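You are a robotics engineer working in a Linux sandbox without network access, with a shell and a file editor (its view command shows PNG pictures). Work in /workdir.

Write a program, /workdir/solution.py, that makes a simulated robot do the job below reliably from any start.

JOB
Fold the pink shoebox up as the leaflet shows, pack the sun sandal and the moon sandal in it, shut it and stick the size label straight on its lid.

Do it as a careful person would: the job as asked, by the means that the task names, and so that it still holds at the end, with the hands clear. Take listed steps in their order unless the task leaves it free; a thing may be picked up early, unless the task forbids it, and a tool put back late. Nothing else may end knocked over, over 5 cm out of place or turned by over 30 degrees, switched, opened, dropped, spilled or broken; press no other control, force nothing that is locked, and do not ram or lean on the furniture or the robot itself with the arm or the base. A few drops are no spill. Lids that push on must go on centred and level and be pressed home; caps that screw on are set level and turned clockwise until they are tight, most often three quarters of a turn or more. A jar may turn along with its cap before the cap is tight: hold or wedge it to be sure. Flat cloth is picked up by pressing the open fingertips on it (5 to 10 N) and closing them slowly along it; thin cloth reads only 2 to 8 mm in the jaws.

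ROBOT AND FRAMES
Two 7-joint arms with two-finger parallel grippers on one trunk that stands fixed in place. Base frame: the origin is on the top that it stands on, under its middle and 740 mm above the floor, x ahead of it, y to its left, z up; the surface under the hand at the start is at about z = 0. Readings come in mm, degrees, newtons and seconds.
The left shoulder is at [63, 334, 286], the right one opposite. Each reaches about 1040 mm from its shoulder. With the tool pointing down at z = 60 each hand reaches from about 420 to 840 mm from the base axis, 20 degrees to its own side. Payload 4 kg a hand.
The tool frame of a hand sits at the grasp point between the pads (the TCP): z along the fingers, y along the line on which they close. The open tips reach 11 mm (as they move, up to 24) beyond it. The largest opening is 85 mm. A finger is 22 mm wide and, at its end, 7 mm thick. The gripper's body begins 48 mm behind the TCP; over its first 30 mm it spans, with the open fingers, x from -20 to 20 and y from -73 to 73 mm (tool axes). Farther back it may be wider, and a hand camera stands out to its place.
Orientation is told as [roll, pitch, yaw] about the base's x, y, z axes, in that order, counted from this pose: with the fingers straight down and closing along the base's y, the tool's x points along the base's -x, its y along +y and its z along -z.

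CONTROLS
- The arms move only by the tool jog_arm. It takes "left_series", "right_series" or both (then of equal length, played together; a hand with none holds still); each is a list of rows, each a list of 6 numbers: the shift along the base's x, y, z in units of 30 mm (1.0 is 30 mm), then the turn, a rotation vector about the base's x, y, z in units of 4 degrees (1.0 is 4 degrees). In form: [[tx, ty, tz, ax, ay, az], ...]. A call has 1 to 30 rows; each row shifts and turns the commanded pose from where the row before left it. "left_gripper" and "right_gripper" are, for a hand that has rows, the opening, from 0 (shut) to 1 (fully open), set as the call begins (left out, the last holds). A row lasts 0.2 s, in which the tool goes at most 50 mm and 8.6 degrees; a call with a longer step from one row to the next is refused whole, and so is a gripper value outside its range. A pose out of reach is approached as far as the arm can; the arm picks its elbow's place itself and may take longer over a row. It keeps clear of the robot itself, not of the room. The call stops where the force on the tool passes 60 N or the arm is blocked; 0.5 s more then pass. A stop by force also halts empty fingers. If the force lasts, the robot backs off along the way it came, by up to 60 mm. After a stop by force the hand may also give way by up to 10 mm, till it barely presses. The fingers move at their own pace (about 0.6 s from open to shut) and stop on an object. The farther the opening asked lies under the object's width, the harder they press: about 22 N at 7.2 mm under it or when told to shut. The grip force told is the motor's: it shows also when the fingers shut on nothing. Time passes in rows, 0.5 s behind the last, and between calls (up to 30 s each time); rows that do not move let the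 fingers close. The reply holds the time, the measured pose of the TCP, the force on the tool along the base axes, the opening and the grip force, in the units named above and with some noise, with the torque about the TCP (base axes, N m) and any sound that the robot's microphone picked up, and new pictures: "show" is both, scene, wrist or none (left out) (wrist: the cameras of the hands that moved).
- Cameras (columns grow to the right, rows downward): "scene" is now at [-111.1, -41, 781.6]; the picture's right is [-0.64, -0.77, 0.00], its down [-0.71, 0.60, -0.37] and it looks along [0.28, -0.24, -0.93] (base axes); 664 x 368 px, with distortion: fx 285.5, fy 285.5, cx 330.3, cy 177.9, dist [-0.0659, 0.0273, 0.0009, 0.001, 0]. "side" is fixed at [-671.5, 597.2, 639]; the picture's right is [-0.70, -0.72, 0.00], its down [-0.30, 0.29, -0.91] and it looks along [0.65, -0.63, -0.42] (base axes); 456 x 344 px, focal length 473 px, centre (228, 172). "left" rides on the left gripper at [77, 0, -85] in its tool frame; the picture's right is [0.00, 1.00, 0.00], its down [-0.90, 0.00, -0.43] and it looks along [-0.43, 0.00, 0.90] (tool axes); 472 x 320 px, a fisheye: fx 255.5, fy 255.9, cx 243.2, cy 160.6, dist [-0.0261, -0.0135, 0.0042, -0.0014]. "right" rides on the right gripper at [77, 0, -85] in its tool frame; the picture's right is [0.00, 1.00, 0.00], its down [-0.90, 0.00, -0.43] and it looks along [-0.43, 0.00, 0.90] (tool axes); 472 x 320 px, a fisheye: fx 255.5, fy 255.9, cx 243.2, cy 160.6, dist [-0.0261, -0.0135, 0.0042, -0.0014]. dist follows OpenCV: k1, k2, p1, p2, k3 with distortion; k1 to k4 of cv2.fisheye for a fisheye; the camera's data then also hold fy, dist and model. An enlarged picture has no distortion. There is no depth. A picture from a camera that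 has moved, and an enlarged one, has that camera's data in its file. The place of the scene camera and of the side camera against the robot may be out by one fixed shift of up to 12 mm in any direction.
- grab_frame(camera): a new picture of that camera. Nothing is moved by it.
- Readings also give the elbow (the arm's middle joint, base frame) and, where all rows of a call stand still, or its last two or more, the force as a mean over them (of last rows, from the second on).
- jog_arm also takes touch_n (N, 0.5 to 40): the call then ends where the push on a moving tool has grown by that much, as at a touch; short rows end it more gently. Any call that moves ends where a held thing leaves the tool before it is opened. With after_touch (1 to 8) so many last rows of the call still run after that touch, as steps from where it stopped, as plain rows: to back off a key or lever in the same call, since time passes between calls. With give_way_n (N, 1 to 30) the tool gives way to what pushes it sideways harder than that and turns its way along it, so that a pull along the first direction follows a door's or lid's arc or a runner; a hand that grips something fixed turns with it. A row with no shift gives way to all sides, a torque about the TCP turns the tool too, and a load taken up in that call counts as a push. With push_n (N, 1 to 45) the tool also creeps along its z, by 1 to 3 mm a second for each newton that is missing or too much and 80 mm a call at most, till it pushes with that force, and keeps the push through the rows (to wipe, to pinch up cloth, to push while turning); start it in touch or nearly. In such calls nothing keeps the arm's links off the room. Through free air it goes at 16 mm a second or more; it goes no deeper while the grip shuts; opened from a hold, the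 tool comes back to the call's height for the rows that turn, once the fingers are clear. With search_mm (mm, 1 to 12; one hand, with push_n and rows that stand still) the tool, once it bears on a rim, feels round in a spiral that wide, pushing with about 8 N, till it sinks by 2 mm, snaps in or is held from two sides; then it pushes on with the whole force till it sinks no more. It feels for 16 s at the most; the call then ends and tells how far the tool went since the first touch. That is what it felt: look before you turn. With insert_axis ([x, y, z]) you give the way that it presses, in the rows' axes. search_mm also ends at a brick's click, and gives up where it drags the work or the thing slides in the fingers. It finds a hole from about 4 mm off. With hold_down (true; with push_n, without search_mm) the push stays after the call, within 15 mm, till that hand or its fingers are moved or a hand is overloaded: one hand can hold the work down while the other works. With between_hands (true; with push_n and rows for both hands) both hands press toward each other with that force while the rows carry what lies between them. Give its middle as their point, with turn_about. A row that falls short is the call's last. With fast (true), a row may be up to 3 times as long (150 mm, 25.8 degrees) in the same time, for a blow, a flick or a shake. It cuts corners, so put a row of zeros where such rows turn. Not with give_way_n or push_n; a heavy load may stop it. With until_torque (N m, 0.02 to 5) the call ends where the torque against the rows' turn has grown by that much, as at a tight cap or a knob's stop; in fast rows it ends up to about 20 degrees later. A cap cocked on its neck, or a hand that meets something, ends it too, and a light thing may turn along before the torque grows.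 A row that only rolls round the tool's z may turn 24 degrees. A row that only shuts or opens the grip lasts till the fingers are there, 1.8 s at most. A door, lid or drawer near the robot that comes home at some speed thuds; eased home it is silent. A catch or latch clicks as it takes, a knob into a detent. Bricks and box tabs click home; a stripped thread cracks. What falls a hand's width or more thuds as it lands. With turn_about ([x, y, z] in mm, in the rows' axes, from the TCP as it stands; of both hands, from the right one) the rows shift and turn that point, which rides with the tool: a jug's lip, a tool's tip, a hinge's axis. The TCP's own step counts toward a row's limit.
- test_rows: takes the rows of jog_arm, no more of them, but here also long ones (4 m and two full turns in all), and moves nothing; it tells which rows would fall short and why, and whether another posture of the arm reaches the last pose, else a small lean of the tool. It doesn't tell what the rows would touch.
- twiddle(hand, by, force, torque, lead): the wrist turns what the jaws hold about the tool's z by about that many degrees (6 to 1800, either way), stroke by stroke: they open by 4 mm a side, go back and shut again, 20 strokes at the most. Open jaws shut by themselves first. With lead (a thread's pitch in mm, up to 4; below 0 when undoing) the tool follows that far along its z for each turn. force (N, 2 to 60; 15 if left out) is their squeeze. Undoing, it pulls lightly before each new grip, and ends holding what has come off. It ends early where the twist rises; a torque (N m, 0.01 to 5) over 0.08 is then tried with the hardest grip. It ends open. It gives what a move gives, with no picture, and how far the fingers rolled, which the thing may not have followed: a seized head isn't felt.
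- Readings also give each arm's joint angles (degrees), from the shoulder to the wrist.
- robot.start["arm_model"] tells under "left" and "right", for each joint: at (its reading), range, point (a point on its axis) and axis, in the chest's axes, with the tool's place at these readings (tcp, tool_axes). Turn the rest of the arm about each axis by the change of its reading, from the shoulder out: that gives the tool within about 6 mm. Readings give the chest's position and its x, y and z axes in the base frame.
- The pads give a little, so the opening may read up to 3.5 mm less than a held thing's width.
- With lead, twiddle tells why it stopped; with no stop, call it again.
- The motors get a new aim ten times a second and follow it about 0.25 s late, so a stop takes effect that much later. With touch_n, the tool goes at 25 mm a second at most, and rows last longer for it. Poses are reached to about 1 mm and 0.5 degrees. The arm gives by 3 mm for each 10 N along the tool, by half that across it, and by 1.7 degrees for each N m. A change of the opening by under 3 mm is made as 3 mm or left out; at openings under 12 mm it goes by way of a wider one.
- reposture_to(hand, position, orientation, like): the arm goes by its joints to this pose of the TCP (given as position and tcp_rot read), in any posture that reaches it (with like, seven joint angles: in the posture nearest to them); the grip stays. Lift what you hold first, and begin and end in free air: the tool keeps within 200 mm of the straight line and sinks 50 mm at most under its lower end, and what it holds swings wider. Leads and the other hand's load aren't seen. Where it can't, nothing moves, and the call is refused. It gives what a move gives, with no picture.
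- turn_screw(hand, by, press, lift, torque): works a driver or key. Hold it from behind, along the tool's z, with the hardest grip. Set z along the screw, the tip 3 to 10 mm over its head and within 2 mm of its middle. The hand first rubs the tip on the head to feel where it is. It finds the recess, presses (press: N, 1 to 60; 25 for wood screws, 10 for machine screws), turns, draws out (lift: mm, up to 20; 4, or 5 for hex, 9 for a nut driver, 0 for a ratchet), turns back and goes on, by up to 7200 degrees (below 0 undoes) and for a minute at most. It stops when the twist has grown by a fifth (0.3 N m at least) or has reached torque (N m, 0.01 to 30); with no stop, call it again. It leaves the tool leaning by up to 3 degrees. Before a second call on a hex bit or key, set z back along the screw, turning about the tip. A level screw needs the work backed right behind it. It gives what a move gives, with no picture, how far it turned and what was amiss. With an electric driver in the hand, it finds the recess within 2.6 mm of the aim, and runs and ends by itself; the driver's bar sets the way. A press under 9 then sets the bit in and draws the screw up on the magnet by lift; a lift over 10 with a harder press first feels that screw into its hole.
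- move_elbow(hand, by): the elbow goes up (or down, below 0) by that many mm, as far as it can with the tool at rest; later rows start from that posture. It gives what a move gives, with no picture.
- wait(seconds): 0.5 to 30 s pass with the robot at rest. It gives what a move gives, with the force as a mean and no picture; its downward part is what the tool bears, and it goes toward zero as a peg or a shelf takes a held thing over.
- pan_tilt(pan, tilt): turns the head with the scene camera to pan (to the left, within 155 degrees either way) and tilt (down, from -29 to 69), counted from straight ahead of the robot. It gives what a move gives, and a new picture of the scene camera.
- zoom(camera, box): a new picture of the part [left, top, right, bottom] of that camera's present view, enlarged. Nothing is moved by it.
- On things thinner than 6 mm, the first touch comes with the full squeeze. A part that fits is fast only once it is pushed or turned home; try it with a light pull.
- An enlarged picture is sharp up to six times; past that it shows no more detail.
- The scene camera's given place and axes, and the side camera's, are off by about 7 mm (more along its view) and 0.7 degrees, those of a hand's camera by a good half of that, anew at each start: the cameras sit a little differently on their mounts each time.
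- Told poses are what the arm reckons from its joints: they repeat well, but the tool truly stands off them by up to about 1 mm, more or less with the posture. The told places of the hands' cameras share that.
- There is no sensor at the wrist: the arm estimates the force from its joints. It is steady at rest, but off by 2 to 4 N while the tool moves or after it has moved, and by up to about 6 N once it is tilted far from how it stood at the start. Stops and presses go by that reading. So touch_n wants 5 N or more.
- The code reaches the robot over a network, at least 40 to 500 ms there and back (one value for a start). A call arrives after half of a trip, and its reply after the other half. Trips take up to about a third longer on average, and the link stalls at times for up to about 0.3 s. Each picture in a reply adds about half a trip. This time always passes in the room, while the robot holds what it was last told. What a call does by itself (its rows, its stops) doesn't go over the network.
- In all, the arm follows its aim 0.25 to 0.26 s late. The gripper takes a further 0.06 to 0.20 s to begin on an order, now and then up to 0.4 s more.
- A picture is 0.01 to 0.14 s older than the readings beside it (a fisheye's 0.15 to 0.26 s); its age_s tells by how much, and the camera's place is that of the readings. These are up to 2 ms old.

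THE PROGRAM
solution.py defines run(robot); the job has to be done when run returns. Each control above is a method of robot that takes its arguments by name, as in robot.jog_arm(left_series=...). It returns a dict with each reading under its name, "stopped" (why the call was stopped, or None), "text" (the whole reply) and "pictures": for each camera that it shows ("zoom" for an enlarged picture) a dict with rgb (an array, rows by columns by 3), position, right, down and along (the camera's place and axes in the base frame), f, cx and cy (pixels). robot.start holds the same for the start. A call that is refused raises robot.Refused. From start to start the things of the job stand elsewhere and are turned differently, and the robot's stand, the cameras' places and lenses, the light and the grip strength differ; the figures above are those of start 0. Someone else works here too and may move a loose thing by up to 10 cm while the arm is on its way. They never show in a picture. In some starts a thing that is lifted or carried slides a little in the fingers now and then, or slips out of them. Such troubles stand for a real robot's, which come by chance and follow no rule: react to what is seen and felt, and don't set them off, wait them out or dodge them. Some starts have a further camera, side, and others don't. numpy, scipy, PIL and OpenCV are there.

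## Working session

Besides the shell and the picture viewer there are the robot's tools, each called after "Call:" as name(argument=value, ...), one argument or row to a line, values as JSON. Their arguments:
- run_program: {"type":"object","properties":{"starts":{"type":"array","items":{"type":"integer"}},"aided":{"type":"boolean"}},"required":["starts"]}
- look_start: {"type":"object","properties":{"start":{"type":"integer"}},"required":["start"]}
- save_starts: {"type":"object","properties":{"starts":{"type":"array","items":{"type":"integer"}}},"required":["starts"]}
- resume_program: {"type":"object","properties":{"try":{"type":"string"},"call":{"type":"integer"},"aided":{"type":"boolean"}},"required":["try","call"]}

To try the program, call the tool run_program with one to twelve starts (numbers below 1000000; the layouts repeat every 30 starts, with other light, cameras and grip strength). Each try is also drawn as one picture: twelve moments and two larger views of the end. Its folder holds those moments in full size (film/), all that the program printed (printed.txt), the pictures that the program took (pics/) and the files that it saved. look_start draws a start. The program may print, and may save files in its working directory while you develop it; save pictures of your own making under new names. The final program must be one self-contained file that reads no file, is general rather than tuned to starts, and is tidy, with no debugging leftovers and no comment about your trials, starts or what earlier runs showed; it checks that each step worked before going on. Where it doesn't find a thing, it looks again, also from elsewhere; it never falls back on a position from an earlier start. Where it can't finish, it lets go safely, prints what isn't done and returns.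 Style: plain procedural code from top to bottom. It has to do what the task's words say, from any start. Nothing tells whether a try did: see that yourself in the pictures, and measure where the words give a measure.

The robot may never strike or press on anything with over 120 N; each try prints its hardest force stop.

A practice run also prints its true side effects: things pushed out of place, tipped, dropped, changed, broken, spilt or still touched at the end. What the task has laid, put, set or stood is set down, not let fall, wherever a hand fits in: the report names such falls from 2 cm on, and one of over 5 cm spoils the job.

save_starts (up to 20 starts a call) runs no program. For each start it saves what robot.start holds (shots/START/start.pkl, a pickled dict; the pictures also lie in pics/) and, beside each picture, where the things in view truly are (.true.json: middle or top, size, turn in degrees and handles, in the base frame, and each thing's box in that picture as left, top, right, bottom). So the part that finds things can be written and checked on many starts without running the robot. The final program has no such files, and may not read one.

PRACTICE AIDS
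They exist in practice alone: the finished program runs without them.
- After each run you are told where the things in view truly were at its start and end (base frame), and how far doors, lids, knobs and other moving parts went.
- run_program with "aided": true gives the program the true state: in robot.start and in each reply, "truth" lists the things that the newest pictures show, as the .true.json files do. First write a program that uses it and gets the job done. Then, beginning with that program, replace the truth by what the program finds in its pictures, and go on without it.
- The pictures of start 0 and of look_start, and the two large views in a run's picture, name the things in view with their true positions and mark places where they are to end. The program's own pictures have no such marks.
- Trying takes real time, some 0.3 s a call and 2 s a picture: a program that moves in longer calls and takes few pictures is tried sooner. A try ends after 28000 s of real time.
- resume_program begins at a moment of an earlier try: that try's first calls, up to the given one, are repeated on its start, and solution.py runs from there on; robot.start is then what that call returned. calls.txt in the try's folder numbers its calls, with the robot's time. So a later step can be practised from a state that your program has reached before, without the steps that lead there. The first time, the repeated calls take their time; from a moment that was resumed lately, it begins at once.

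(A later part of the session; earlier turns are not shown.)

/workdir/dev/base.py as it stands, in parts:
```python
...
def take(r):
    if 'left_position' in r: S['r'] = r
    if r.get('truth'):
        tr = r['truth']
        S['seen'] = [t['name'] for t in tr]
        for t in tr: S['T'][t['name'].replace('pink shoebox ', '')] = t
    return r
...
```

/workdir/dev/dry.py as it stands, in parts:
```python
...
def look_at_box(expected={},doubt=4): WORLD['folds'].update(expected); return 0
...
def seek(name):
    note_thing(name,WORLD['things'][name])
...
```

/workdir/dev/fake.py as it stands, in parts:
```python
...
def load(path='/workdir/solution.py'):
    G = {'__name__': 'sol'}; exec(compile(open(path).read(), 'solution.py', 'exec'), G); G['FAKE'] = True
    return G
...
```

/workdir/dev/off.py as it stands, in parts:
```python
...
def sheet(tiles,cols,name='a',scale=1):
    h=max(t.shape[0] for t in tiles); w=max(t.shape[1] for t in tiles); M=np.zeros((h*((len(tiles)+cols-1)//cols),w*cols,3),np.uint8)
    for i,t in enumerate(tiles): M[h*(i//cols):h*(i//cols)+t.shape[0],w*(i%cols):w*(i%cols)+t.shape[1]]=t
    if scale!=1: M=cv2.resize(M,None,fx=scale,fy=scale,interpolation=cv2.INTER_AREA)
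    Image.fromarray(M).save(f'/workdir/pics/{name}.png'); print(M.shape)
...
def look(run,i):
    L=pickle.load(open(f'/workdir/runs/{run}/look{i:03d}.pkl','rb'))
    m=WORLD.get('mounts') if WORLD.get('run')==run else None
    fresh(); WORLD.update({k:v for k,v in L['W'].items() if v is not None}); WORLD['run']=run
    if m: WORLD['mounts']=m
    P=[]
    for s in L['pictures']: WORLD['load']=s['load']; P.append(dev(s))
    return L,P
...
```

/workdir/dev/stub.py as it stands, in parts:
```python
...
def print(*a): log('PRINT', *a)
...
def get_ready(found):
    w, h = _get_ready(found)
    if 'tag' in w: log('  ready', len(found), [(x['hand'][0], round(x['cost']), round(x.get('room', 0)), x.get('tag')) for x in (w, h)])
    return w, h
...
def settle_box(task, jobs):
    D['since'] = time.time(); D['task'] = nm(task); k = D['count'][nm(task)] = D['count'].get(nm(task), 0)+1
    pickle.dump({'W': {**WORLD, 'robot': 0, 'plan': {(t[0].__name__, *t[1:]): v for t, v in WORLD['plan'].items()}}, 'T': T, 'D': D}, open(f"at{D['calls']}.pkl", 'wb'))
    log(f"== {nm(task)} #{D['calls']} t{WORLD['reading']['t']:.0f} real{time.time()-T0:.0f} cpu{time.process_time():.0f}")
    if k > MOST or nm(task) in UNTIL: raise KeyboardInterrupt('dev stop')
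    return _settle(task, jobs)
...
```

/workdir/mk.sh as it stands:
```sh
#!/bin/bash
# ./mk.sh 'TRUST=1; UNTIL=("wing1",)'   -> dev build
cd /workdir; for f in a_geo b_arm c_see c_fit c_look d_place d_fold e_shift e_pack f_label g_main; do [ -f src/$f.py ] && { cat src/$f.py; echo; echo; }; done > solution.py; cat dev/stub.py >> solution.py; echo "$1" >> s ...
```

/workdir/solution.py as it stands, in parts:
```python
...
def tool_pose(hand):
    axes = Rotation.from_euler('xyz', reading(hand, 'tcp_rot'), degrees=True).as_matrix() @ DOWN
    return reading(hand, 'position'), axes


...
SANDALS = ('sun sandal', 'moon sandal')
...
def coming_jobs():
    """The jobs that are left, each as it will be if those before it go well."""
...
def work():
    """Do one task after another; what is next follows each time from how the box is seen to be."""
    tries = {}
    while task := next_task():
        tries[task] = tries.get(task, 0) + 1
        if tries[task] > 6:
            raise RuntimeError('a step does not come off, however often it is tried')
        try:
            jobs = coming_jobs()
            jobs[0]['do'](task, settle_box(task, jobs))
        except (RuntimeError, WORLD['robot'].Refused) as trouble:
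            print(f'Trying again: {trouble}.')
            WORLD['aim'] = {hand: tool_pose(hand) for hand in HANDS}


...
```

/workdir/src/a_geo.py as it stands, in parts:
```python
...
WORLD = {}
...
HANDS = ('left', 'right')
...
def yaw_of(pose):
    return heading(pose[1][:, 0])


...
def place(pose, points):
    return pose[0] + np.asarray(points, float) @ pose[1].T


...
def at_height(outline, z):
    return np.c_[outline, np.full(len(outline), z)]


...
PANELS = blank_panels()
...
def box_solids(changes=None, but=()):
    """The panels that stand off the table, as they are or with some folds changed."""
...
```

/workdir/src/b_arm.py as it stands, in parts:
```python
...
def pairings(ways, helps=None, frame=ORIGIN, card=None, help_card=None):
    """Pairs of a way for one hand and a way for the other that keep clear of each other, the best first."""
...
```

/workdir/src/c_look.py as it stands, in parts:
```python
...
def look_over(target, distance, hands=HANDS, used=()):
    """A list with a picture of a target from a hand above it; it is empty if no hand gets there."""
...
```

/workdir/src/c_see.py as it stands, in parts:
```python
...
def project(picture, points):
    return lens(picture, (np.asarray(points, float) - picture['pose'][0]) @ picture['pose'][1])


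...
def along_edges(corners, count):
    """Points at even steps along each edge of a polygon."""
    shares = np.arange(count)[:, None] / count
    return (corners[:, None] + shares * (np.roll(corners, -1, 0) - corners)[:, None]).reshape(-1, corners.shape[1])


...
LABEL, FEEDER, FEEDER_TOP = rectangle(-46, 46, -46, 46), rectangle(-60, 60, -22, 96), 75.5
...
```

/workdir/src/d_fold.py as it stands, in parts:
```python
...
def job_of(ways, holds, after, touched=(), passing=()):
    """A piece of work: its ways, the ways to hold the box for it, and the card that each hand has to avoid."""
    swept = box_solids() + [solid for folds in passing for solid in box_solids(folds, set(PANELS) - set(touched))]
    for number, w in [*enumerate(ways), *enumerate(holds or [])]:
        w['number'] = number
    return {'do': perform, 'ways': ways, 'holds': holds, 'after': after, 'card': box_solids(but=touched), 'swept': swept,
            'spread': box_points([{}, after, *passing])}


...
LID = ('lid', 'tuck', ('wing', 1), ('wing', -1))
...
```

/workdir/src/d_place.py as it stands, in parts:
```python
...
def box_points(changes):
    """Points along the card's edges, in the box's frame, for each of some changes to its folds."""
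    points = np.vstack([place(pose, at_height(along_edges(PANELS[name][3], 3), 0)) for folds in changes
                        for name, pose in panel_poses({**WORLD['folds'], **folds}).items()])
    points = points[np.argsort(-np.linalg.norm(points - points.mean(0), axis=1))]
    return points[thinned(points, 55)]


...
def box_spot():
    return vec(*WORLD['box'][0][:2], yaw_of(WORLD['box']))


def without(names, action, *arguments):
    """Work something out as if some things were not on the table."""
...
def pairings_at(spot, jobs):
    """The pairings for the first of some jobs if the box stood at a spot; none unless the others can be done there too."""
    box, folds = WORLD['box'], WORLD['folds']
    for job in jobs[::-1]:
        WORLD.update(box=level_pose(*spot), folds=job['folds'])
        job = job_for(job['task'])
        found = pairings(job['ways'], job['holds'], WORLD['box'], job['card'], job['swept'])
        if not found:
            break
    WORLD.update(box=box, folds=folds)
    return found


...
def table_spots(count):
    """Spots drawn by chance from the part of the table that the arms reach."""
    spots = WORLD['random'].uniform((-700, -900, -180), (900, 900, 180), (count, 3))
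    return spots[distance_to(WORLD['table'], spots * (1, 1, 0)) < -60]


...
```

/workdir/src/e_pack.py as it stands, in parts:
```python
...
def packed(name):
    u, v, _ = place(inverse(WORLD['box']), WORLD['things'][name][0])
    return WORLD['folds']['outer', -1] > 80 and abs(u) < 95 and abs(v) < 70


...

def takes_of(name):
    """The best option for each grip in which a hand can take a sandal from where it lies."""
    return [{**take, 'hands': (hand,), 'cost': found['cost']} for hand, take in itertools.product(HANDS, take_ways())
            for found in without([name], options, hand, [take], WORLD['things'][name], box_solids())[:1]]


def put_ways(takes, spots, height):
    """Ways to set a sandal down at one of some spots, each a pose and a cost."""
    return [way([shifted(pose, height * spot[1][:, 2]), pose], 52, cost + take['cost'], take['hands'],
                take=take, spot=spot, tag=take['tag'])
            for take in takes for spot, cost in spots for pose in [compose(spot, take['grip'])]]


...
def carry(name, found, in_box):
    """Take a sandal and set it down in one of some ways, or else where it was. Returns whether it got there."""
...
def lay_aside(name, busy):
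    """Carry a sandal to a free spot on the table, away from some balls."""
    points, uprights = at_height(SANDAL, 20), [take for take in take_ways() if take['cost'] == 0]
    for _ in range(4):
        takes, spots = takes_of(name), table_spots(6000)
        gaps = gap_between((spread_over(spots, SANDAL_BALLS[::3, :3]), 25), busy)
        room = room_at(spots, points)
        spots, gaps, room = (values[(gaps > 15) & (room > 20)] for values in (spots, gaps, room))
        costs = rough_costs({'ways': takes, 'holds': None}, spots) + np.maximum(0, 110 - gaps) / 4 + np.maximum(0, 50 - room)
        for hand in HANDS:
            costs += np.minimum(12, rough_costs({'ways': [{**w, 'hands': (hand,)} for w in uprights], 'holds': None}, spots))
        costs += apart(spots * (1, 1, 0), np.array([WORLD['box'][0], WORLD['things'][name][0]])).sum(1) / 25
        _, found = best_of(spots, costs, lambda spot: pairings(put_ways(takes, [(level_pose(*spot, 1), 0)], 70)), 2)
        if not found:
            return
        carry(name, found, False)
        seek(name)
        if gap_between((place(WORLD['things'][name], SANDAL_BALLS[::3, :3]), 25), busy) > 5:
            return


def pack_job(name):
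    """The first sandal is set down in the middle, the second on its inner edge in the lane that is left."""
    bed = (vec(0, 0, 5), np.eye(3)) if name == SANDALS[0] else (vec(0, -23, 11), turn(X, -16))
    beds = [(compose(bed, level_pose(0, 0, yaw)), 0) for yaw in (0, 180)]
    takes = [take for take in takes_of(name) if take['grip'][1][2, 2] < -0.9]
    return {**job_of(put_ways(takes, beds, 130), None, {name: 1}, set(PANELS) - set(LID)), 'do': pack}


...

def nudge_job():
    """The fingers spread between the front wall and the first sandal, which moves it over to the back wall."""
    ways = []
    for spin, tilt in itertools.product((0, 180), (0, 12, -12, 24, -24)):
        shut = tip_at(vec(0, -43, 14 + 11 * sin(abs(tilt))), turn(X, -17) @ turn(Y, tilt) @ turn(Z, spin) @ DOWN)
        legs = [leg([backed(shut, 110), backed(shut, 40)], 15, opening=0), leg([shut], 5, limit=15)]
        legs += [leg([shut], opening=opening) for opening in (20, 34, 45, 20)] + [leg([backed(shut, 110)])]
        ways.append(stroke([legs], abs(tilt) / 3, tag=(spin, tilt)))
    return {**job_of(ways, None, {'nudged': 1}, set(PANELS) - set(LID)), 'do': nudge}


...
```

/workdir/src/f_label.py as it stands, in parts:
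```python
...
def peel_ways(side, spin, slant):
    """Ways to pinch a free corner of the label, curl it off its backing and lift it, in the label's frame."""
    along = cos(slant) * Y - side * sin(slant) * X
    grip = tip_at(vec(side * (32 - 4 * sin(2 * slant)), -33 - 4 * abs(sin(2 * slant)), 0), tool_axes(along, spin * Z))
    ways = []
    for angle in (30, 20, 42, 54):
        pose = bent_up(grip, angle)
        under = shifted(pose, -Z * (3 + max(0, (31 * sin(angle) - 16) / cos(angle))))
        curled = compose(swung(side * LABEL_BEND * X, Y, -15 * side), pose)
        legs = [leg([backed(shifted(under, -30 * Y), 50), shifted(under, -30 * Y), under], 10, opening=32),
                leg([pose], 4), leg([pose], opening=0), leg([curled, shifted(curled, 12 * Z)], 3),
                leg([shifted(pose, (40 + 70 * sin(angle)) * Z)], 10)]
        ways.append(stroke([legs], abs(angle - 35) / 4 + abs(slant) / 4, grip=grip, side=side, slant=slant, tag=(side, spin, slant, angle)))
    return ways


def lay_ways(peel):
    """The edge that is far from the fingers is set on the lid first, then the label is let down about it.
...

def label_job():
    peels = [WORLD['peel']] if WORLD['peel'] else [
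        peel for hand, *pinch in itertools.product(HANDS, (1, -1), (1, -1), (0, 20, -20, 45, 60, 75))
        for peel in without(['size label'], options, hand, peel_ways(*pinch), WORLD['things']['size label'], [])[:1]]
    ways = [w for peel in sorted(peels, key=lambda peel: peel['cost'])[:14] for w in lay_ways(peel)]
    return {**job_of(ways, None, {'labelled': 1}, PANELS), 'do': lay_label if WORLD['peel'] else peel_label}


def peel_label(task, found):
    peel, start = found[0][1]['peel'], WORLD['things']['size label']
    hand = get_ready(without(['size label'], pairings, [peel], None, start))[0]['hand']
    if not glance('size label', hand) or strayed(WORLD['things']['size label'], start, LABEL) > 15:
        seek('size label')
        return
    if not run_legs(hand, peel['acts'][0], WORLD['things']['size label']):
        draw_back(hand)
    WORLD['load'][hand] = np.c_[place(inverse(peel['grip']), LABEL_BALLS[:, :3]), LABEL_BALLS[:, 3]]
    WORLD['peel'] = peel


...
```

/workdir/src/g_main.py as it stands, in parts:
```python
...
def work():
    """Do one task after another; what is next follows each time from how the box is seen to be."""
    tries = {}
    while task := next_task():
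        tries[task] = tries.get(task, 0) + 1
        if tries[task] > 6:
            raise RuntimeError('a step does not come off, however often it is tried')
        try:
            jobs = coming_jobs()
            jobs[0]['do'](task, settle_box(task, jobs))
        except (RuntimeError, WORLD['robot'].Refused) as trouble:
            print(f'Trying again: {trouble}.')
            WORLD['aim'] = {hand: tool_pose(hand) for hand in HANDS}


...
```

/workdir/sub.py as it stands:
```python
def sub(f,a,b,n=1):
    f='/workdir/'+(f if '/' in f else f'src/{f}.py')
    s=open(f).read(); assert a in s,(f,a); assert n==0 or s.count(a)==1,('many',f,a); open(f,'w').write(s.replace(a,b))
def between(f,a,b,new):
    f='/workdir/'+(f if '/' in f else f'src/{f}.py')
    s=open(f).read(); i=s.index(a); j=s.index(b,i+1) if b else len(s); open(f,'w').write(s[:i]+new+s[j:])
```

```bash
cd /workdir && sed -n 268,290p src/c_see.py; cat src/c_fit.py
```

```text
    pose, _ = best_match(grid, parts, range(0, 360, 10))
    pose, _ = best_match(grid, parts, yaw_of(pose) + np.arange(-6, 7, 2))
    return shifted(pose, FEEDER_TOP * Z) if white[covered([LABEL], pose, grid)].mean() > 0.25 else None


def find_sheet(picture, frame):
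    """The label where it lies within a little of a pose, in that pose's plane, or None."""
    grid = patch(np.zeros(3), 85, 1)
    light, rosy = (pick(picture[name], project(picture, place(frame, grid))) for name in ('light', 'rosy'))
    paper = np.percentile(light[covered([LABEL], ORIGIN, grid)], 85)
    white = cv2.morphologyEx(np.float32((light > 0.85 * paper) & (rosy < 0.1)), cv2.MORPH_CLOSE, np.ones((17, 17)))
    parts = [([LABEL], 2 * white), ([1.15 * LABEL], -white)]
    pose, _ = best_match(grid, parts, range(-30, 31, 3))
    pose, area = best_match(grid, parts, yaw_of(pose) + np.arange(-2, 2.1, 0.5))
    ink = np.mean(light[covered([0.85 * LABEL], pose, grid)] < 0.7 * paper)
    return compose(frame, pose) if area > 4800 and ink > 0.08 else None
# ---------------------------------------------------------------- fitting the box to pictures
# A state is the box's x, y and yaw, the angle of each fold, and each camera's shift and turn on its mount.

FOLDS, CAMERAS = list(PANELS)[1:], ('scene',) + HANDS
SHAPE = 3 + len(FOLDS)
HIGHEST = np.where(np.arange(SHAPE + 6 * len(CAMERAS)) == 3 + FOLDS.index('lid'), 91, np.inf)
CORNERS = np.array([at_height(np.pad(panel[3], ((0, 8 - len(panel[3])), (0, 0)), 'edge'), CARD / 2) for panel in PANELS.values()])


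def hangs_on(name, fold):
    return name is not None and (name == fold or hangs_on(PANELS[name][0], fold))


def edge_marks():
    """Points along the edges of all panels: the panel's number, the point, and the edge's outward normal."""
    marks = []
    for number, (_, _, _, outline) in enumerate(PANELS.values()):
        for a, b, normal in zip(outline, np.roll(outline, -1, 0), outward_normals(outline)):
            count = int(np.linalg.norm(b - a) / 8)
            marks += [(number, *(a + (i + 0.5) / count * (b - a)), CARD / 2, *normal, 0) for i in range(count)]
    marks = np.array(marks)
    return marks[:, 0].astype(int), marks[:, 1:4], marks[:, 4:]


CARRIES = np.array([[hangs_on(name, fold) for fold in FOLDS] for name in PANELS])
MARK_PANELS, MARKS, MARK_NORMALS = edge_marks()


def shape_of(state):
    """The origin, axes and corners of all panels in a state."""
    poses = panel_poses(dict(zip(FOLDS, state[3:])), level_pose(*state[:3])).values()
    origins, axes = np.array([pose[0] for pose in poses]), np.array([pose[1] for pose in poses])
    return origins, axes, origins[:, None] + CORNERS @ np.swapaxes(axes, 1, 2)


def cast(shape, eye, sights):
    """The panel that each line of sight meets first, and how far off; infinitely far if it meets none."""
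    corners, normals = shape[2] - eye, shape[1][..., 2]
    fans = np.cross(corners, np.roll(corners, -1, 1))
    fans *= np.sign(np.sum(fans.sum(1) * corners[:, 0], 1))[:, None, None]
    sights = np.float32(sights.T)
    inside = (np.float32(fans).reshape(-1, 3) @ sights).reshape(len(fans), 8, -1).min(1) >= 0
    nearness = inside * (np.float32(normals / np.sum(normals * corners[:, 0], 1)[:, None]) @ sights)
    return nearness.argmax(0), 1 / np.maximum(nearness.max(0), 1e-9)


def sampled(picture):
    """Lines of sight on and round the pink in a picture, with how much each speaks for card and its shade."""
    step = picture['rgb'].shape[1] // 90
    rows, columns = np.nonzero(cv2.dilate(np.uint8(picture['card'][2::step, 2::step] > 0), np.ones((17, 17))))
    rows, columns = (2 + step * values[picture['card'][2 + step * rows, 2 + step * columns] != 0] for values in (rows, columns))
    return picture['pose'][0], rays(picture, np.c_[columns, rows]), picture['card'][rows, columns], picture['shade'][rows, columns]


def misfit(state, views):
    """How many lines of sight speak plainly against a state, and how much more by their shade."""
    shape, wrong, uneven = shape_of(state), 0, 0
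    for eye, sights, card, shade in views:
        panel, far = cast(shape, eye, sights)
        against = np.abs(card[(far < 5000) != (card > 0)])
        wrong += np.sum(against == 1)
        both = (far < 5000) & (card > 0)
        panel, shade = panel[both], shade[both]
        means = np.bincount(panel, shade) / np.maximum(np.bincount(panel), 1)
        uneven += against[against < 1].sum() + np.minimum(6 * (shade - means[panel]) ** 2, 0.8).sum()
    return wrong, uneven


def oddness(change, spread):
    return 4 * np.log1p((change[:SHAPE] / spread) ** 2).sum()


def climb(state, spread, views):
    """Search round a state for a better one, by steps from its spread down to small ones."""
    def cost(trial):
        return sum(misfit(trial, views)) + oddness(trial - start, spread)

    start, moves = state, np.eye(len(state))[:SHAPE]
    moves[2] = np.r_[np.radians(60) * turn(Z, state[2])[:2, 0], 1, 0 * state[3:]] / 3
    sizes = [max(9, spread[0])] * 3 + list(spread[3:])
    for i, name in enumerate(FOLDS):
        if name in ('lid', 'tuck') or name[0] == 'inner':
            parent = 3 + i - 1 - (name[0] == 'inner')
            moves = np.vstack([moves, moves[parent] - moves[3 + i]])
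            sizes.append(sizes[parent])
    least = cost(state)
    for step in (48, 24, 12, 6, 3):
        for _ in range(4):
            before = least
            for change in moves[np.array(sizes) >= max(4, 0.7 * step)]:
                for trial in np.minimum([state + step * change, state - step * change], HIGHEST):
                    if (value := cost(trial)) < least:
                        least, state = value, trial
                        break
            if least == before:
                break
    return state


def edge_errors(state, picture, reach):
    """How many pixels each visible edge point is off the edge in the picture, its weight, and how that changes
    with the box's part of the state and with the camera's mount."""
    origins, axes, _ = shape = shape_of(state)
    eye, camera = picture['pose']
    normals, outward = axes[MARK_PANELS, :, 2], (axes[MARK_PANELS] @ MARK_NORMALS[..., None])[..., 0]
    points = origins[MARK_PANELS] + (axes[MARK_PANELS] @ MARKS[..., None])[..., 0]
    points += CARD / 2 * np.sign(np.sum((eye - points) * normals, 1))[:, None] * normals
    far, pixels = np.linalg.norm(points - eye, axis=1), project(picture, points)
    slopes = np.stack([project(picture, points + 0.5 * axis) - project(picture, points - 0.5 * axis) for axis in (X, Y, Z)], -1)
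    aside = np.cross(np.cross(normals, outward), points - eye)
    aside *= (np.sign(np.sum(aside * outward, 1)) / np.linalg.norm(aside, axis=1))[:, None]
    along = (slopes @ np.cross(normals, outward)[..., None])[..., 0]
    stretch = np.linalg.norm(along, axis=1) + 1e-9
    along /= stretch[:, None]
    across = along[:, ::-1] * (1, -1)
    across *= np.sign(np.einsum('ij,ijk,ik->i', across, slopes, aside))[:, None]
    beyond, gap = cast(shape, eye, (points + 3 * aside - eye) / far[:, None])
    shown = (cast(shape, eye, (points - eye) / far[:, None])[1] > far - 3) & (gap > far - 8)
    shown &= (gap > far + 12) | (np.abs(np.sum(normals * axes[beyond, :, 2], 1)) < 0.8)
    shown &= (pick(picture['sharp'], pixels) > 0.99) & ((points - eye) @ camera[:, 2] > 0.5 * far)
    points, pixels, along, across, slopes, outline = (v[shown] for v in (points, pixels, along, across, slopes, gap > 5000))
    offsets = np.arange(-reach - 3, reach + 4)
    strip = pixels[:, None, None] + offsets[:, None, None] * across[:, None, None] + vec(-2, 0, 2)[:, None] * along[:, None, None]
    rosy, shade, sharp = (pick(picture[name], strip) for name in ('rosy', 'shade', 'sharp'))
    paler = (rosy[:, :-2] - rosy[:, 2:]).mean(-1)
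    strength = np.where(outline[:, None], paler, np.abs(shade[:, :-2] - shade[:, 2:]).mean(-1) / 2 + np.abs(paler) / 2)
    strength = ndimage.gaussian_filter1d(strength, 0.7, axis=1)
    a, b, c = strength[:, :-2], strength[:, 1:-1], strength[:, 2:]
    merit = np.where((b > a) & (b >= c), np.clip(b / 0.08 - 0.25, 0, 1), 0) * (sharp.min(-1)[:, 2:-2] > 0.99)
    best = np.arange(len(b)), np.argmax(merit * (1 + 2 * b) / (1 + (offsets[2:-2] / reach) ** 2), 1)
    errors = offsets[2:-2][best[1]] + 0.5 * (c - a)[best] / np.maximum((2 * b - a - c)[best], 1e-6)
    pulls = np.einsum('ij,ijk->ik', across, slopes)
    hinges = np.array([(origins[i] + axes[i] @ PANELS[name][1], axes[i] @ PANELS[name][2]) for i, name in enumerate(FOLDS, 1)])
    moments = np.radians(np.cross(points, pulls))
    by_box = np.c_[pulls[:, :2], np.radians(np.cross(points - origins[0], pulls))[:, 2],
                   CARRIES[MARK_PANELS[shown]] * (moments @ hinges[:, 1].T + np.radians(pulls) @ np.cross(hinges[:, 0], hinges[:, 1]).T)]
    by_mount = -np.c_[pulls @ camera, np.radians(np.cross(points - eye, pulls)) @ camera]
    scatter = 0.6 + 0.5 * np.linalg.norm(pulls, axis=1)
    weights = merit[best] * np.minimum(stretch[shown], 1) * np.where(outline, 1, 0.5) / (3 * scatter) ** 2
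    return errors, weights / (1 + (errors / (scatter + reach / 4)) ** 2) ** 2, by_box, by_mount


def polish(state, guess, doubts, pictures, reaches):
    """Bring the edges of a state onto those in the pictures, near a guess. Returns the state and its covariance.
    Each picture's camera may also stand a little off by itself, as the arm's joints do not tell its place exactly."""
    count = len(state)
    state, guess = (np.r_[values, np.zeros(6 * len(pictures))] for values in (state, guess))
    firmness = np.diag(np.r_[np.zeros(count), np.tile(np.repeat((0.6, 0.1), 3), len(pictures)) ** -2.0])
    firmness[:count, :count] = np.linalg.inv(doubts)
    for reach in reaches:
        normal, pull = firmness.copy(), firmness @ (guess - state)
        for i, picture in enumerate(pictures):
            mount, own = SHAPE + 6 * CAMERAS.index(picture['camera']) + np.arange(6), count + 6 * i + np.arange(6)
            picture['pose'] = mounted(picture, state[mount] + state[own])
            errors, weights, by_box, by_mount = edge_errors(state, picture, reach)
            jacobian = np.zeros((len(errors), len(state)))
            jacobian[:, :SHAPE], jacobian[:, mount], jacobian[:, own] = by_box, by_mount, by_mount
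            normal += jacobian.T * weights @ jacobian
            pull += jacobian.T @ (weights * errors)
        state = state + np.linalg.solve(normal, pull)
        state[:count] = np.minimum(state[:count], HIGHEST)
    return state[:count], np.linalg.inv(normal)[:count, :count]


def present_state(folds):
    return np.r_[box_spot(), [folds[name] for name in FOLDS], np.ravel([WORLD['mounts'][camera] for camera in CAMERAS])]


def fit_box(pictures, earlier, doubt):
    """Fit the box to pictures; its folds may be as expected or as they were earlier. Returns whether it fits."""
    pictures = [picture for picture in pictures if np.sum(picture['card'] > 0) > 500]
    views = [sampled(picture) for picture in pictures]
    pink, guess = sum(np.sum(view[2] > 0) for view in views), present_state(WORLD['folds'])
    worked = np.abs(guess - present_state(earlier))[3:SHAPE] > 0
    loose = np.where(worked, 20, np.where(CARRIES[1:] @ worked, 10, np.where(np.abs(guess[3:SHAPE]) > 10, 2.5, 0.7)))
    loose[[FOLDS.index(name) for side in (1, -1) if earlier['outer', side] > 80 for name in squared_by(side)]] = 0.01
    for doubt, loose in ((doubt, loose), (max(doubt, 50), np.maximum(loose, 4 * np.minimum(loose, 3)))):
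        spread, fits = np.r_[doubt, doubt, doubt / 3, loose], []
        starts = [climb(start, spread, views) for start in [guess, present_state(earlier)][:1 + worked.any()]]
        for state in starts + [guess] * any(np.any(start != guess) for start in starts[:1]):
            wide = np.r_[np.maximum(spread, np.abs(state - guess)[:SHAPE]), np.repeat((1, 0.1, 0.1, 0.02, 0.1, 0.02), 3)]
            state, doubts = polish(state, guess, WORLD['doubts'] + np.diag(wide ** 2), pictures, (12, 12, 8, 5, 3, 3))
            fits.append((misfit(state, [sampled(picture) for picture in pictures]), state, doubts))
        (wrong, _), state, doubts = min(fits, key=lambda fit: sum(fit[0]) + oddness(fit[1] - guess, spread))
        WORLD['misfit'] = wrong / max(pink, 1)
        confirmed = np.abs(state - guess)[:3].max() < 3 and np.abs(state - guess)[:SHAPE].max() < 8
        if pink > 300 and WORLD['misfit'] < (0.2 if confirmed else 0.07):
            WORLD['sd'] = np.sqrt(np.diag(doubts))
            WORLD.update(box=level_pose(*state[:3]), doubts=doubts, mounts=dict(zip(CAMERAS, state[SHAPE:].reshape(3, 6))))
            WORLD['folds'].update(zip(FOLDS, state[3:SHAPE]))
            for side in (1, -1):
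                if WORLD['folds']['outer', side] > 80:
                    WORLD['folds'].update(dict.fromkeys(squared_by(side), 90))
            doubts[:SHAPE] = doubts[:, :SHAPE] = 0
            return True
    return False


def fit_blank(pictures):
    WORLD['doubts'] = np.diag(np.r_[np.zeros(SHAPE), np.repeat((8, 0.7, 3, 0.4, 3, 0.4), 3)] ** 2)
    return fit_box(pictures, WORLD['folds'], 20)
```

```bash
cd /workdir && cat >> dev/off.py <<'EOF'
def restore(name):
    c=pickle.load(open(f'/workdir/runs/{name}.pkl','rb')); WORLD.clear()
    WORLD.update(c['W'], plan={(globals()[t[0]], *t[1:]): v for t, v in c['W']['plan'].items()}); return c['T']
EOF
cat > /tmp/t3.py <<'EOF'
exec(open('dev/off.py').read())
T=restore('070_start36/at560')
print(box_spot(), WORLD['things']['size label'][0], yaw_of(WORLD['things']['size label']))
for hand,*pinch in itertools.product(HANDS,(1,-1),(1,-1),(0,20,-20,45,60,75)):
    a=without(['size label'], options, hand, peel_ways(*pinch), WORLD['things']['size label'], [])
    b=without(['size label'], options, hand, peel_ways(*pinch), WORLD['things']['size label'], box_solids())
    if a: print(hand,pinch,[(w['tag'][3],round(w['cost'])) for w in a[:1]],[(w['tag'][3],round(w['cost'])) for w in b[:1]])
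EOF
python3 /tmp/t3.py
```

```text
[ 456.5 -333.3  -66.9] [ 532.  -490.    75.5] -69.99999999999999
left [-1, 1, 60] [(30, 24)] []
left [-1, 1, 75] [(30, 28)] []
left [-1, -1, 60] [(30, 24)] [(42, 60)]
left [-1, -1, 75] [(30, 27)] []
right [1, 1, 0] [(42, 9)] [(42, 9)]
right [1, 1, 20] [(42, 14)] [(42, 14)]
right [1, 1, 45] [(30, 19)] [(30, 19)]
right [1, 1, 60] [(42, 58)] [(42, 58)]
right [1, -1, 0] [(42, 9)] [(42, 9)]
right [1, -1, 20] [(42, 14)] [(42, 14)]
right [1, -1, 45] [(30, 19)] [(30, 19)]
right [1, -1, 60] [(30, 63)] [(30, 63)]
right [-1, 1, 0] [(42, 9)] [(42, 9)]
right [-1, 1, -20] [(42, 14)] [(42, 14)]
right [-1, 1, 75] [(30, 26)] []
right [-1, -1, 0] [(42, 9)] [(42, 9)]
right [-1, -1, -20] [(42, 14)] [(42, 14)]
right [-1, -1, 75] [(30, 25)] []
```

```bash
cd /workdir && cat > /tmp/p.py <<'EOF'
exec(open('sub.py').read())
between('f_label','def label_job():','def peel_label','''def peels_past(card):
    """The best options for peeling the label off, each with another hand or pinch."""
    peels = [peel for hand, *pinch in itertools.product(HANDS, (1, -1), (1, -1), (0, 20, -20, 45, 60, 75))
             for peel in without(['size label'], options, hand, peel_ways(*pinch), WORLD['things']['size label'], card)[:1]]
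    return sorted(peels, key=lambda peel: peel['cost'])[:14]


def label_job():
    peels = [WORLD['peel']] if WORLD['peel'] else peels_past(box_solids())
    ways = [w for peel in peels or peels_past([]) for w in lay_ways(peel)]
    return {**job_of(ways, None, {'labelled': 1}, PANELS), 'do': lay_label if WORLD['peel'] else peel_label, 'barred': not peels}


''')
sub('f_label','''    peel, start = found[0][1]['peel'], WORLD['things']['size label']
    hand = get_ready(without(['size label'], pairings, [peel], None, start))[0]['hand']
    if not glance''','''    start = WORLD['things']['size label']
    peel, _ = get_ready([pairing for _, lay, _ in found[:6]
                         for pairing in without(['size label'], pairings, [{**lay['peel'], 'hands': lay['hands']}], None, start)[:2]])
    hand = peel['hand']
    if not glance''')
sub('d_place',"found = pairings(job['ways'], job['holds'], WORLD['box'], job['card'], job['swept'])","found = [] if job['barred'] else pairings(job['ways'], job['holds'], WORLD['box'], job['card'], job['swept'])")
sub('d_fold',"""            'spread': box_points([{}, after, *passing])}""","""            'spread': box_points([{}, after, *passing]), 'barred': False}""")
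sub('d_fold','''"""A piece of work: its ways, the ways to hold the box for it, and the card that each hand has to avoid."""''','''"""A piece of work: its ways, the ways to hold the box for it, and the card that each hand has to avoid.
    It is barred where the box keeps the hands from a thing that they need for it."""''')
sub('e_pack','''def takes_of(name):''','''def takes_of(name, card):''')
sub('e_pack',"WORLD['things'][name], box_solids())[:1]]","WORLD['things'][name], card)[:1]]")
sub('e_pack',"takes, spots = takes_of(name), table_spots(6000)","takes, spots = takes_of(name, box_solids()), table_spots(6000)")
between('e_pack',"    takes = [take for take in takes_of(name) if",'def nudge_job','''    takes = takes_of(name, box_solids())
    uprights = [take for take in takes or takes_of(name, []) if take['grip'][1][2, 2] < -0.9]
    return {**job_of(put_ways(uprights, beds, 130), None, {name: 1}, set(PANELS) - set(LID)), 'do': pack, 'barred': not takes}


def pack(task, found):
    """Carry a sandal into the box, or first to where a hand can take it from straight above."""
    name = task[1]
    if not found:
        lay_aside(name, (place(WORLD['box'], box_points([{}])) * (1, 1, 0), 30))
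    elif not carry(name, found, True):
        seek(name)
    WORLD['folds'][name] = packed(name)


''')
sub('g_main',"jobs[0]['do'](task, settle_box(task, jobs))","jobs[0]['do'](task, jobs[0]['ways'] and settle_box(task, jobs))")
EOF
python3 /tmp/p.py && cat sub.py && grep -n "peel\['hand'\]\|hands=" src/f_label.py
```

```text
def sub(f,a,b,n=1):
    f='/workdir/'+(f if '/' in f else f'src/{f}.py')
    s=open(f).read(); assert a in s,(f,a); assert n==0 or s.count(a)==1,('many',f,a); open(f,'w').write(s.replace(a,b))
def between(f,a,b,new):
    f='/workdir/'+(f if '/' in f else f'src/{f}.py')
    s=open(f).read(); i=s.index(a); j=s.index(b,i+1) if b else len(s); open(f,'w').write(s[:i]+new+s[j:])
46:        ways.append(stroke([legs], peel['cost'] + (angle - 35) / 3, hands=(peel['hand'],), peel=peel,
68:    hand = peel['hand']
```

```bash
cd /workdir && cat > /tmp/p.py <<'EOF'
exec(open('sub.py').read())
s=open('src/c_look.py').read()
s=s.rstrip('\n')+'''


def look_round():
    """See afresh where the box and the loose things are, and how much of the table round them is bare."""
    taken = WORLD['peel'] or WORLD['folds']['labelled']
    for name in [name for name in SANDALS if not packed(name)] + ['size label'] * (not taken):
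        look_over(place(WORLD['things'][name], (*WORLD['random'].normal((0, -80), 80), 0)), 340)
        seek(name)
    look_at_box(doubt=30)
'''
open('src/c_look.py','w').write(s)
sub('g_main',"""    tries = {}
""","""    tries, troubled = {}, False
""")
sub('g_main',"""            jobs = coming_jobs()
            jobs[0]['do'](task, jobs[0]['ways'] and settle_box(task, jobs))
        except (RuntimeError, WORLD['robot'].Refused) as trouble:
            print(f'Trying again: {trouble}.')
            WORLD['aim'] = {hand: tool_pose(hand) for hand in HANDS}
""","""            if troubled:
                troubled = False
                look_round()
            jobs = coming_jobs()
            jobs[0]['do'](jobs[0]['task'], jobs[0]['ways'] and settle_box(jobs[0]['task'], jobs))
        except (RuntimeError, WORLD['robot'].Refused) as trouble:
            print(f'Trying again: {trouble}.')
            WORLD['aim'], troubled = {hand: tool_pose(hand) for hand in HANDS}, True
""")
EOF
python3 /tmp/p.py && ./mk.sh 'TRUST=2; MOST=3; PATIENCE=400; RESUME=("070_start36/at560",)' && sed -i 's/(0, 20, -20, 45, 60, 75))/(60,))/; s/for angle in (30, 20, 42, 54):/for angle in (42,54):/' solution.py && grep -n "for angle in (42,54)\|(60,))" solution.py; export OPENBLAS_NUM_THREADS=1 OMP_NUM_THREADS=1; (for n in 22 19 16 4 7 14 0 2 3; do python3 dev/dry.py $n 2>&1 | cut -c1-220; done > /tmp/dry.txt &) 
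```

```text
2234:    for angle in (42,54):
2270:    peels = [peel for hand, *pinch in itertools.product(HANDS, (1, -1), (1, -1), (60,))
```

Call:
resume_program(
  try="070_start36",
  call=560,
  aided=true,
)

```text
start 36: the program ran to its end; ended at 1172 s after 69 calls; force stops 0; side effects: none; picture: runs/071_start36/film.png
truly, at the start (base frame, mm): pink shoebox middle [267.0, -380.0, 1.0], turned -58.0 degrees; sun sandal middle [166.0, -23.0, 14.0], turned -90.0 degrees; pink shoebox inside top [271.0, -378.0, 2.0], turned -58.0 degrees; moon sandal middle [269.0, -95.0, 14.0], turned -52.0 degrees; size label middle [531.0, -489.0, 75.0], turned -70.0 degrees; leaflet middle [573.0, -82.0, 133.0], turned -49.0 degrees; pink shoebox left lid wing middle [370.0, -190.0, 1.0], turned to 0.0 degrees (shut 90.0, open 0.0); pink shoebox left back ear middle [285.0, -235.0, 1.0], turned to 0.0 degrees (shut 90.0, open 0.0); pink shoebox right inner wall middle [372.0, -544.0, 1.0], turned to 0.0 degrees (shut 90.0, open 0.0); pink shoebox tuck flap middle [501.0, -232.0, 1.0], turned to -0.0 degrees (shut 90.0, open 0.0); pink shoebox right wall top middle [352.0, -514.0, 1.0], turned to 0.0 degrees (shut 90.0, open 0.0); pink shoebox lid middle [425.0, -280.0, 1.0], turned to -0.0 degrees (shut 90.0, open 0.0); label feeder middle [565.0, -477.0, 38.0], turned -70.0 degrees; pink shoebox right outer wall middle [333.0, -483.0, 1.0], turned to -0.0 degrees (shut 90.0, open 0.0); pink shoebox left inner wall middle [163.0, -215.0, 1.0], turned to 0.0 degrees (shut 90.0, open 0.0); pink shoebox left wall top middle [182.0, -246.0, 1.0], turned to 0.0 degrees (shut 90.0, open 0.0)
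truly, at the end (base frame, mm): size label middle [466.0, -317.0, 68.0], turned -59.0 degrees; pink shoebox right wall top middle [488.0, -381.0, 69.0], turned to 93.2 degrees (shut 90.0, open 0.0); pink shoebox lid middle [451.0, -303.0, 67.0], turned to 91.5 degrees (shut 90.0, open 0.0); pink shoebox right lid wing middle [484.0, -373.0, 41.0], turned to 95.7 degrees (shut 90.0, open 0.0); leaflet middle [578.0, -78.0, 133.0], turned -50.0 degrees; pink shoebox right outer wall middle [489.0, -383.0, 35.0], turned to 89.6 degrees (shut 90.0, open 0.0); pink shoebox right inner wall middle [486.0, -379.0, 35.0], turned to 86.2 degrees (shut 90.0, open 0.0); pink shoebox front wall middle [396.0, -329.0, 35.0], turned to 89.7 degrees (shut 90.0, open 0.0); pink shoebox tuck flap middle [398.0, -328.0, 34.0], turned to 88.1 degrees (shut 90.0, open 0.0); pink shoebox left wall top middle [414.0, -225.0, 69.0], turned to 90.2 degrees (shut 90.0, open 0.0); label feeder middle [565.0, -477.0, 38.0], turned -70.0 degrees; pink shoebox back wall middle [505.0, -278.0, 35.0], turned to 90.5 degrees (shut 90.0, open 0.0); pink shoebox left lid wing middle [418.0, -234.0, 41.0], turned to 97.0 degrees (shut 90.0, open 0.0); pink shoebox left front ear middle [384.0, -240.0, 34.0], turned to 89.5 degrees (shut 90.0, open 0.0); pink shoebox left inner wall middle [415.0, -228.0, 36.0], turned to 89.2 degrees (shut 90.0, open 0.0); pink shoebox left outer wall middle [413.0, -223.0, 35.0], turned to 89.6 degrees (shut 90.0, open 0.0)
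truly, parts that move: pink shoebox left lid wing turns from 90 (shut) to 0 (open) degrees: 0 at the start, 0 to 97.3 on the way, 97 at the end; pink shoebox left back ear turns from 90 (shut) to 0 (open) degrees: 0 at the start, 0 to 0 on the way, 0 at the end; pink shoebox right inner wall turns from 90 (shut) to 0 (open) degrees: 0 at the start, 0 to 86.2 on the way, 86.2 at the end; pink shoebox tuck flap turns from 90 (shut) to 0 (open) degrees: -0 at the start, -0 to 113.2 on the way, 88.1 at the end; pink shoebox right wall top turns from 90 (shut) to 0 (open) degrees: 0 at the start, 0 to 93.4 on the way, 93.2 at the end; pink shoebox lid turns from 90 (shut) to 0 (open) degrees: -0 at the start, -0 to 91.5 on the way, 91.5 at the end; pink shoebox right outer wall turns from 90 (shut) to 0 (open) degrees: -0 at the start, -0 to 89.6 on the way, 89.6 at the end; pink shoebox left inner wall turns from 90 (shut) to 0 (open) degrees: 0 at the start, 0 to 89.2 on the way, 89.2 at the end
```

```bash
cd /workdir; ls runs | tail -1; cat runs/071_start36/log.txt | cut -c1-220; cat /tmp/dry.txt
```

```text
071_start36
== label #560 t1055 real121 cpu0
   plan_spots [[456,-333,-67]]
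  ready 12 [('l', 103, 10, (-1, -1, 60, 42)), ('r', 8, 0, None)]
   find70 size label [532,-492,-70] ('true', '[531,-489,75,-70,0]') False
== label #569 t1079 real156 cpu2
   plan_spots [[456,-333,-67]]
  ready 10 [('l', 107, 36, ((-1, -1, 60, 42), 35)), ('r', -13, 116, None)]
   look71 [463,-328,-63]  front=90 back=90 lid=91 tuck=88 o+=90 r+=93 i+=86 w+=96 fe-=90 o-=90 r-=90 i-=89 w-=97 | err [ 1.2 -1.5  0.1] 
   sheet72 (array([-4., -9.,  0.]), -6.0) ('true', array([ -1.8, -10.8,  -8. ]), -71.0, 43, -63)
  ready 5 [('l', 125, 13, ((-1, -1, 60, 42), 35)), ('r', 0, 0, None)]
   look73 [450,-303,-64]   | err [ 1.8 -1.3  0.2] 
   sheet74 (array([2., 8., 0.]), 4.0) ('true', array([-0.3,  8.7,  0.4]), -59.0, 3, -64)
== rub #591 t1118 real242 cpu5
  ready 16 [('r', 1, 61, (315, 0)), ('l', 0, 0, None)]
   look75 [450,-303,-64]   | err [1.7 0.6 0.1] 
   look76 [451,-303,-64]   | err [ 1.9 -0.8 -0. ] 
DONE t1172 real344 cpu5
22 ok F P P D D D 79 F 35 F S S 64 F S 44 25 F S 39 F S S S 18 F S 46 F S 61 F S 54 42 F S 36 9 36 F S 21 30 F S 7 10 7 F 78 F 109 4 t1109 cpu118
Trying again: the hands find no way to the work.
Trying again: the hands find no way to the work.
Trying again: the hands find no way to the work.
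Trying again: the hands find no way to the work.
Trying again: the hands find no way to the work.
Trying again: the hands find no way to the work.
19 FAIL press_lid a step does not come off, however often it is tried F P P D D D D D D D D 31 33 55 F S 17 12 F S 15 12 29 26 31 40 44 10 F S 46 26 29 7 12 8 t874 cpu89
16 ok F P P D D D D 36 34 F S 69 10 F S 23 F S 14 19 31 F S 57 40 55 57 17 54 58 18 F S 4 13 10 51 F 87 0 t1010 cpu77
4 ok F P P D D D 77 37 F S 60 F S 44 25 54 F S S! D S 16 40 F 68 40 F S 40 44 14 30 45 17 F S 3 21 6 F 82 F 101 4 t1053 cpu93
```

View /workdir/runs/071_start36/film.png

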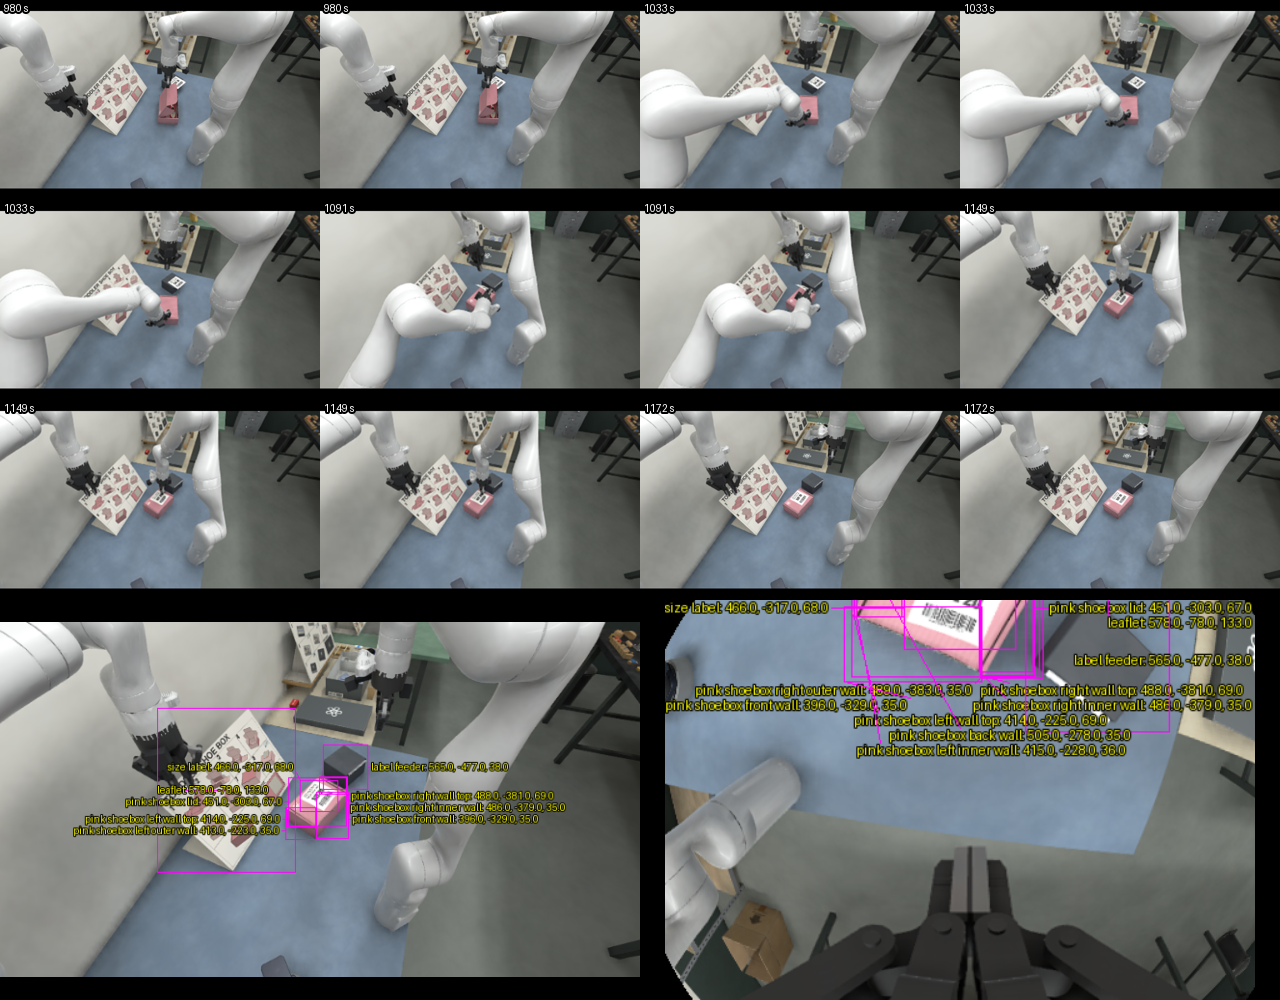

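```bash
cd /workdir && cat > /tmp/t4.py <<'EOF'
exec(open('dev/off.py').read())
tiles=[]
for i in (71,72,74):
    L,P=look('071_start36',i)
    for p in P:
        im=p['rgb'].copy()
        if 'frame' in L:
            cv2.polylines(im,[project(p,place(L['frame'],at_height(along_edges(LABEL,4),0))).round().astype(np.int32)],True,(0,255,0))
            c=project(p,L['frame'][0]).astype(int); im=cv2.resize(im[max(c[1]-100,0):c[1]+100,max(c[0]-130,0):c[0]+130],None,fx=2,fy=2)
        tiles.append(im)
    print(L['T']['size label'])
sheet(tiles,3)
EOF
python3 /tmp/t4.py; cat /tmp/dry.txt | tail -6
```

```text
{'name': 'size label', 'centre': [464.0, -355.0, 140.0], 'size': [92.0, 92.0, 0.0], 'yaw': -71.0, 'tilt': 43, 'foot_top_z': [107.0, 173.0]}
{'name': 'size label', 'centre': [464.0, -355.0, 140.0], 'size': [92.0, 92.0, 0.0], 'yaw': -71.0, 'tilt': 43, 'foot_top_z': [107.0, 173.0]}
{'name': 'size label', 'centre': [466.0, -317.0, 69.0], 'size': [92.0, 92.0, 0.0], 'yaw': -59.0, 'tilt': 3, 'foot_top_z': [66.0, 72.0]}
(800, 1992, 3)
Trying again: the hands find no way to the work.
Trying again: the hands find no way to the work.
Trying again: the hands find no way to the work.
19 FAIL press_lid a step does not come off, however often it is tried F P P D D D D D D D D 31 33 55 F S 17 12 F S 15 12 29 26 31 40 44 10 F S 46 26 29 7 12 8 t874 cpu89
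16 ok F P P D D D D 36 34 F S 69 10 F S 23 F S 14 19 31 F S 57 40 55 57 17 54 58 18 F S 4 13 10 51 F 87 0 t1010 cpu77
4 ok F P P D D D 77 37 F S 60 F S 44 25 54 F S S! D S 16 40 F 68 40 F S 40 44 14 30 45 17 F S 3 21 6 F 82 F 101 4 t1053 cpu93
```

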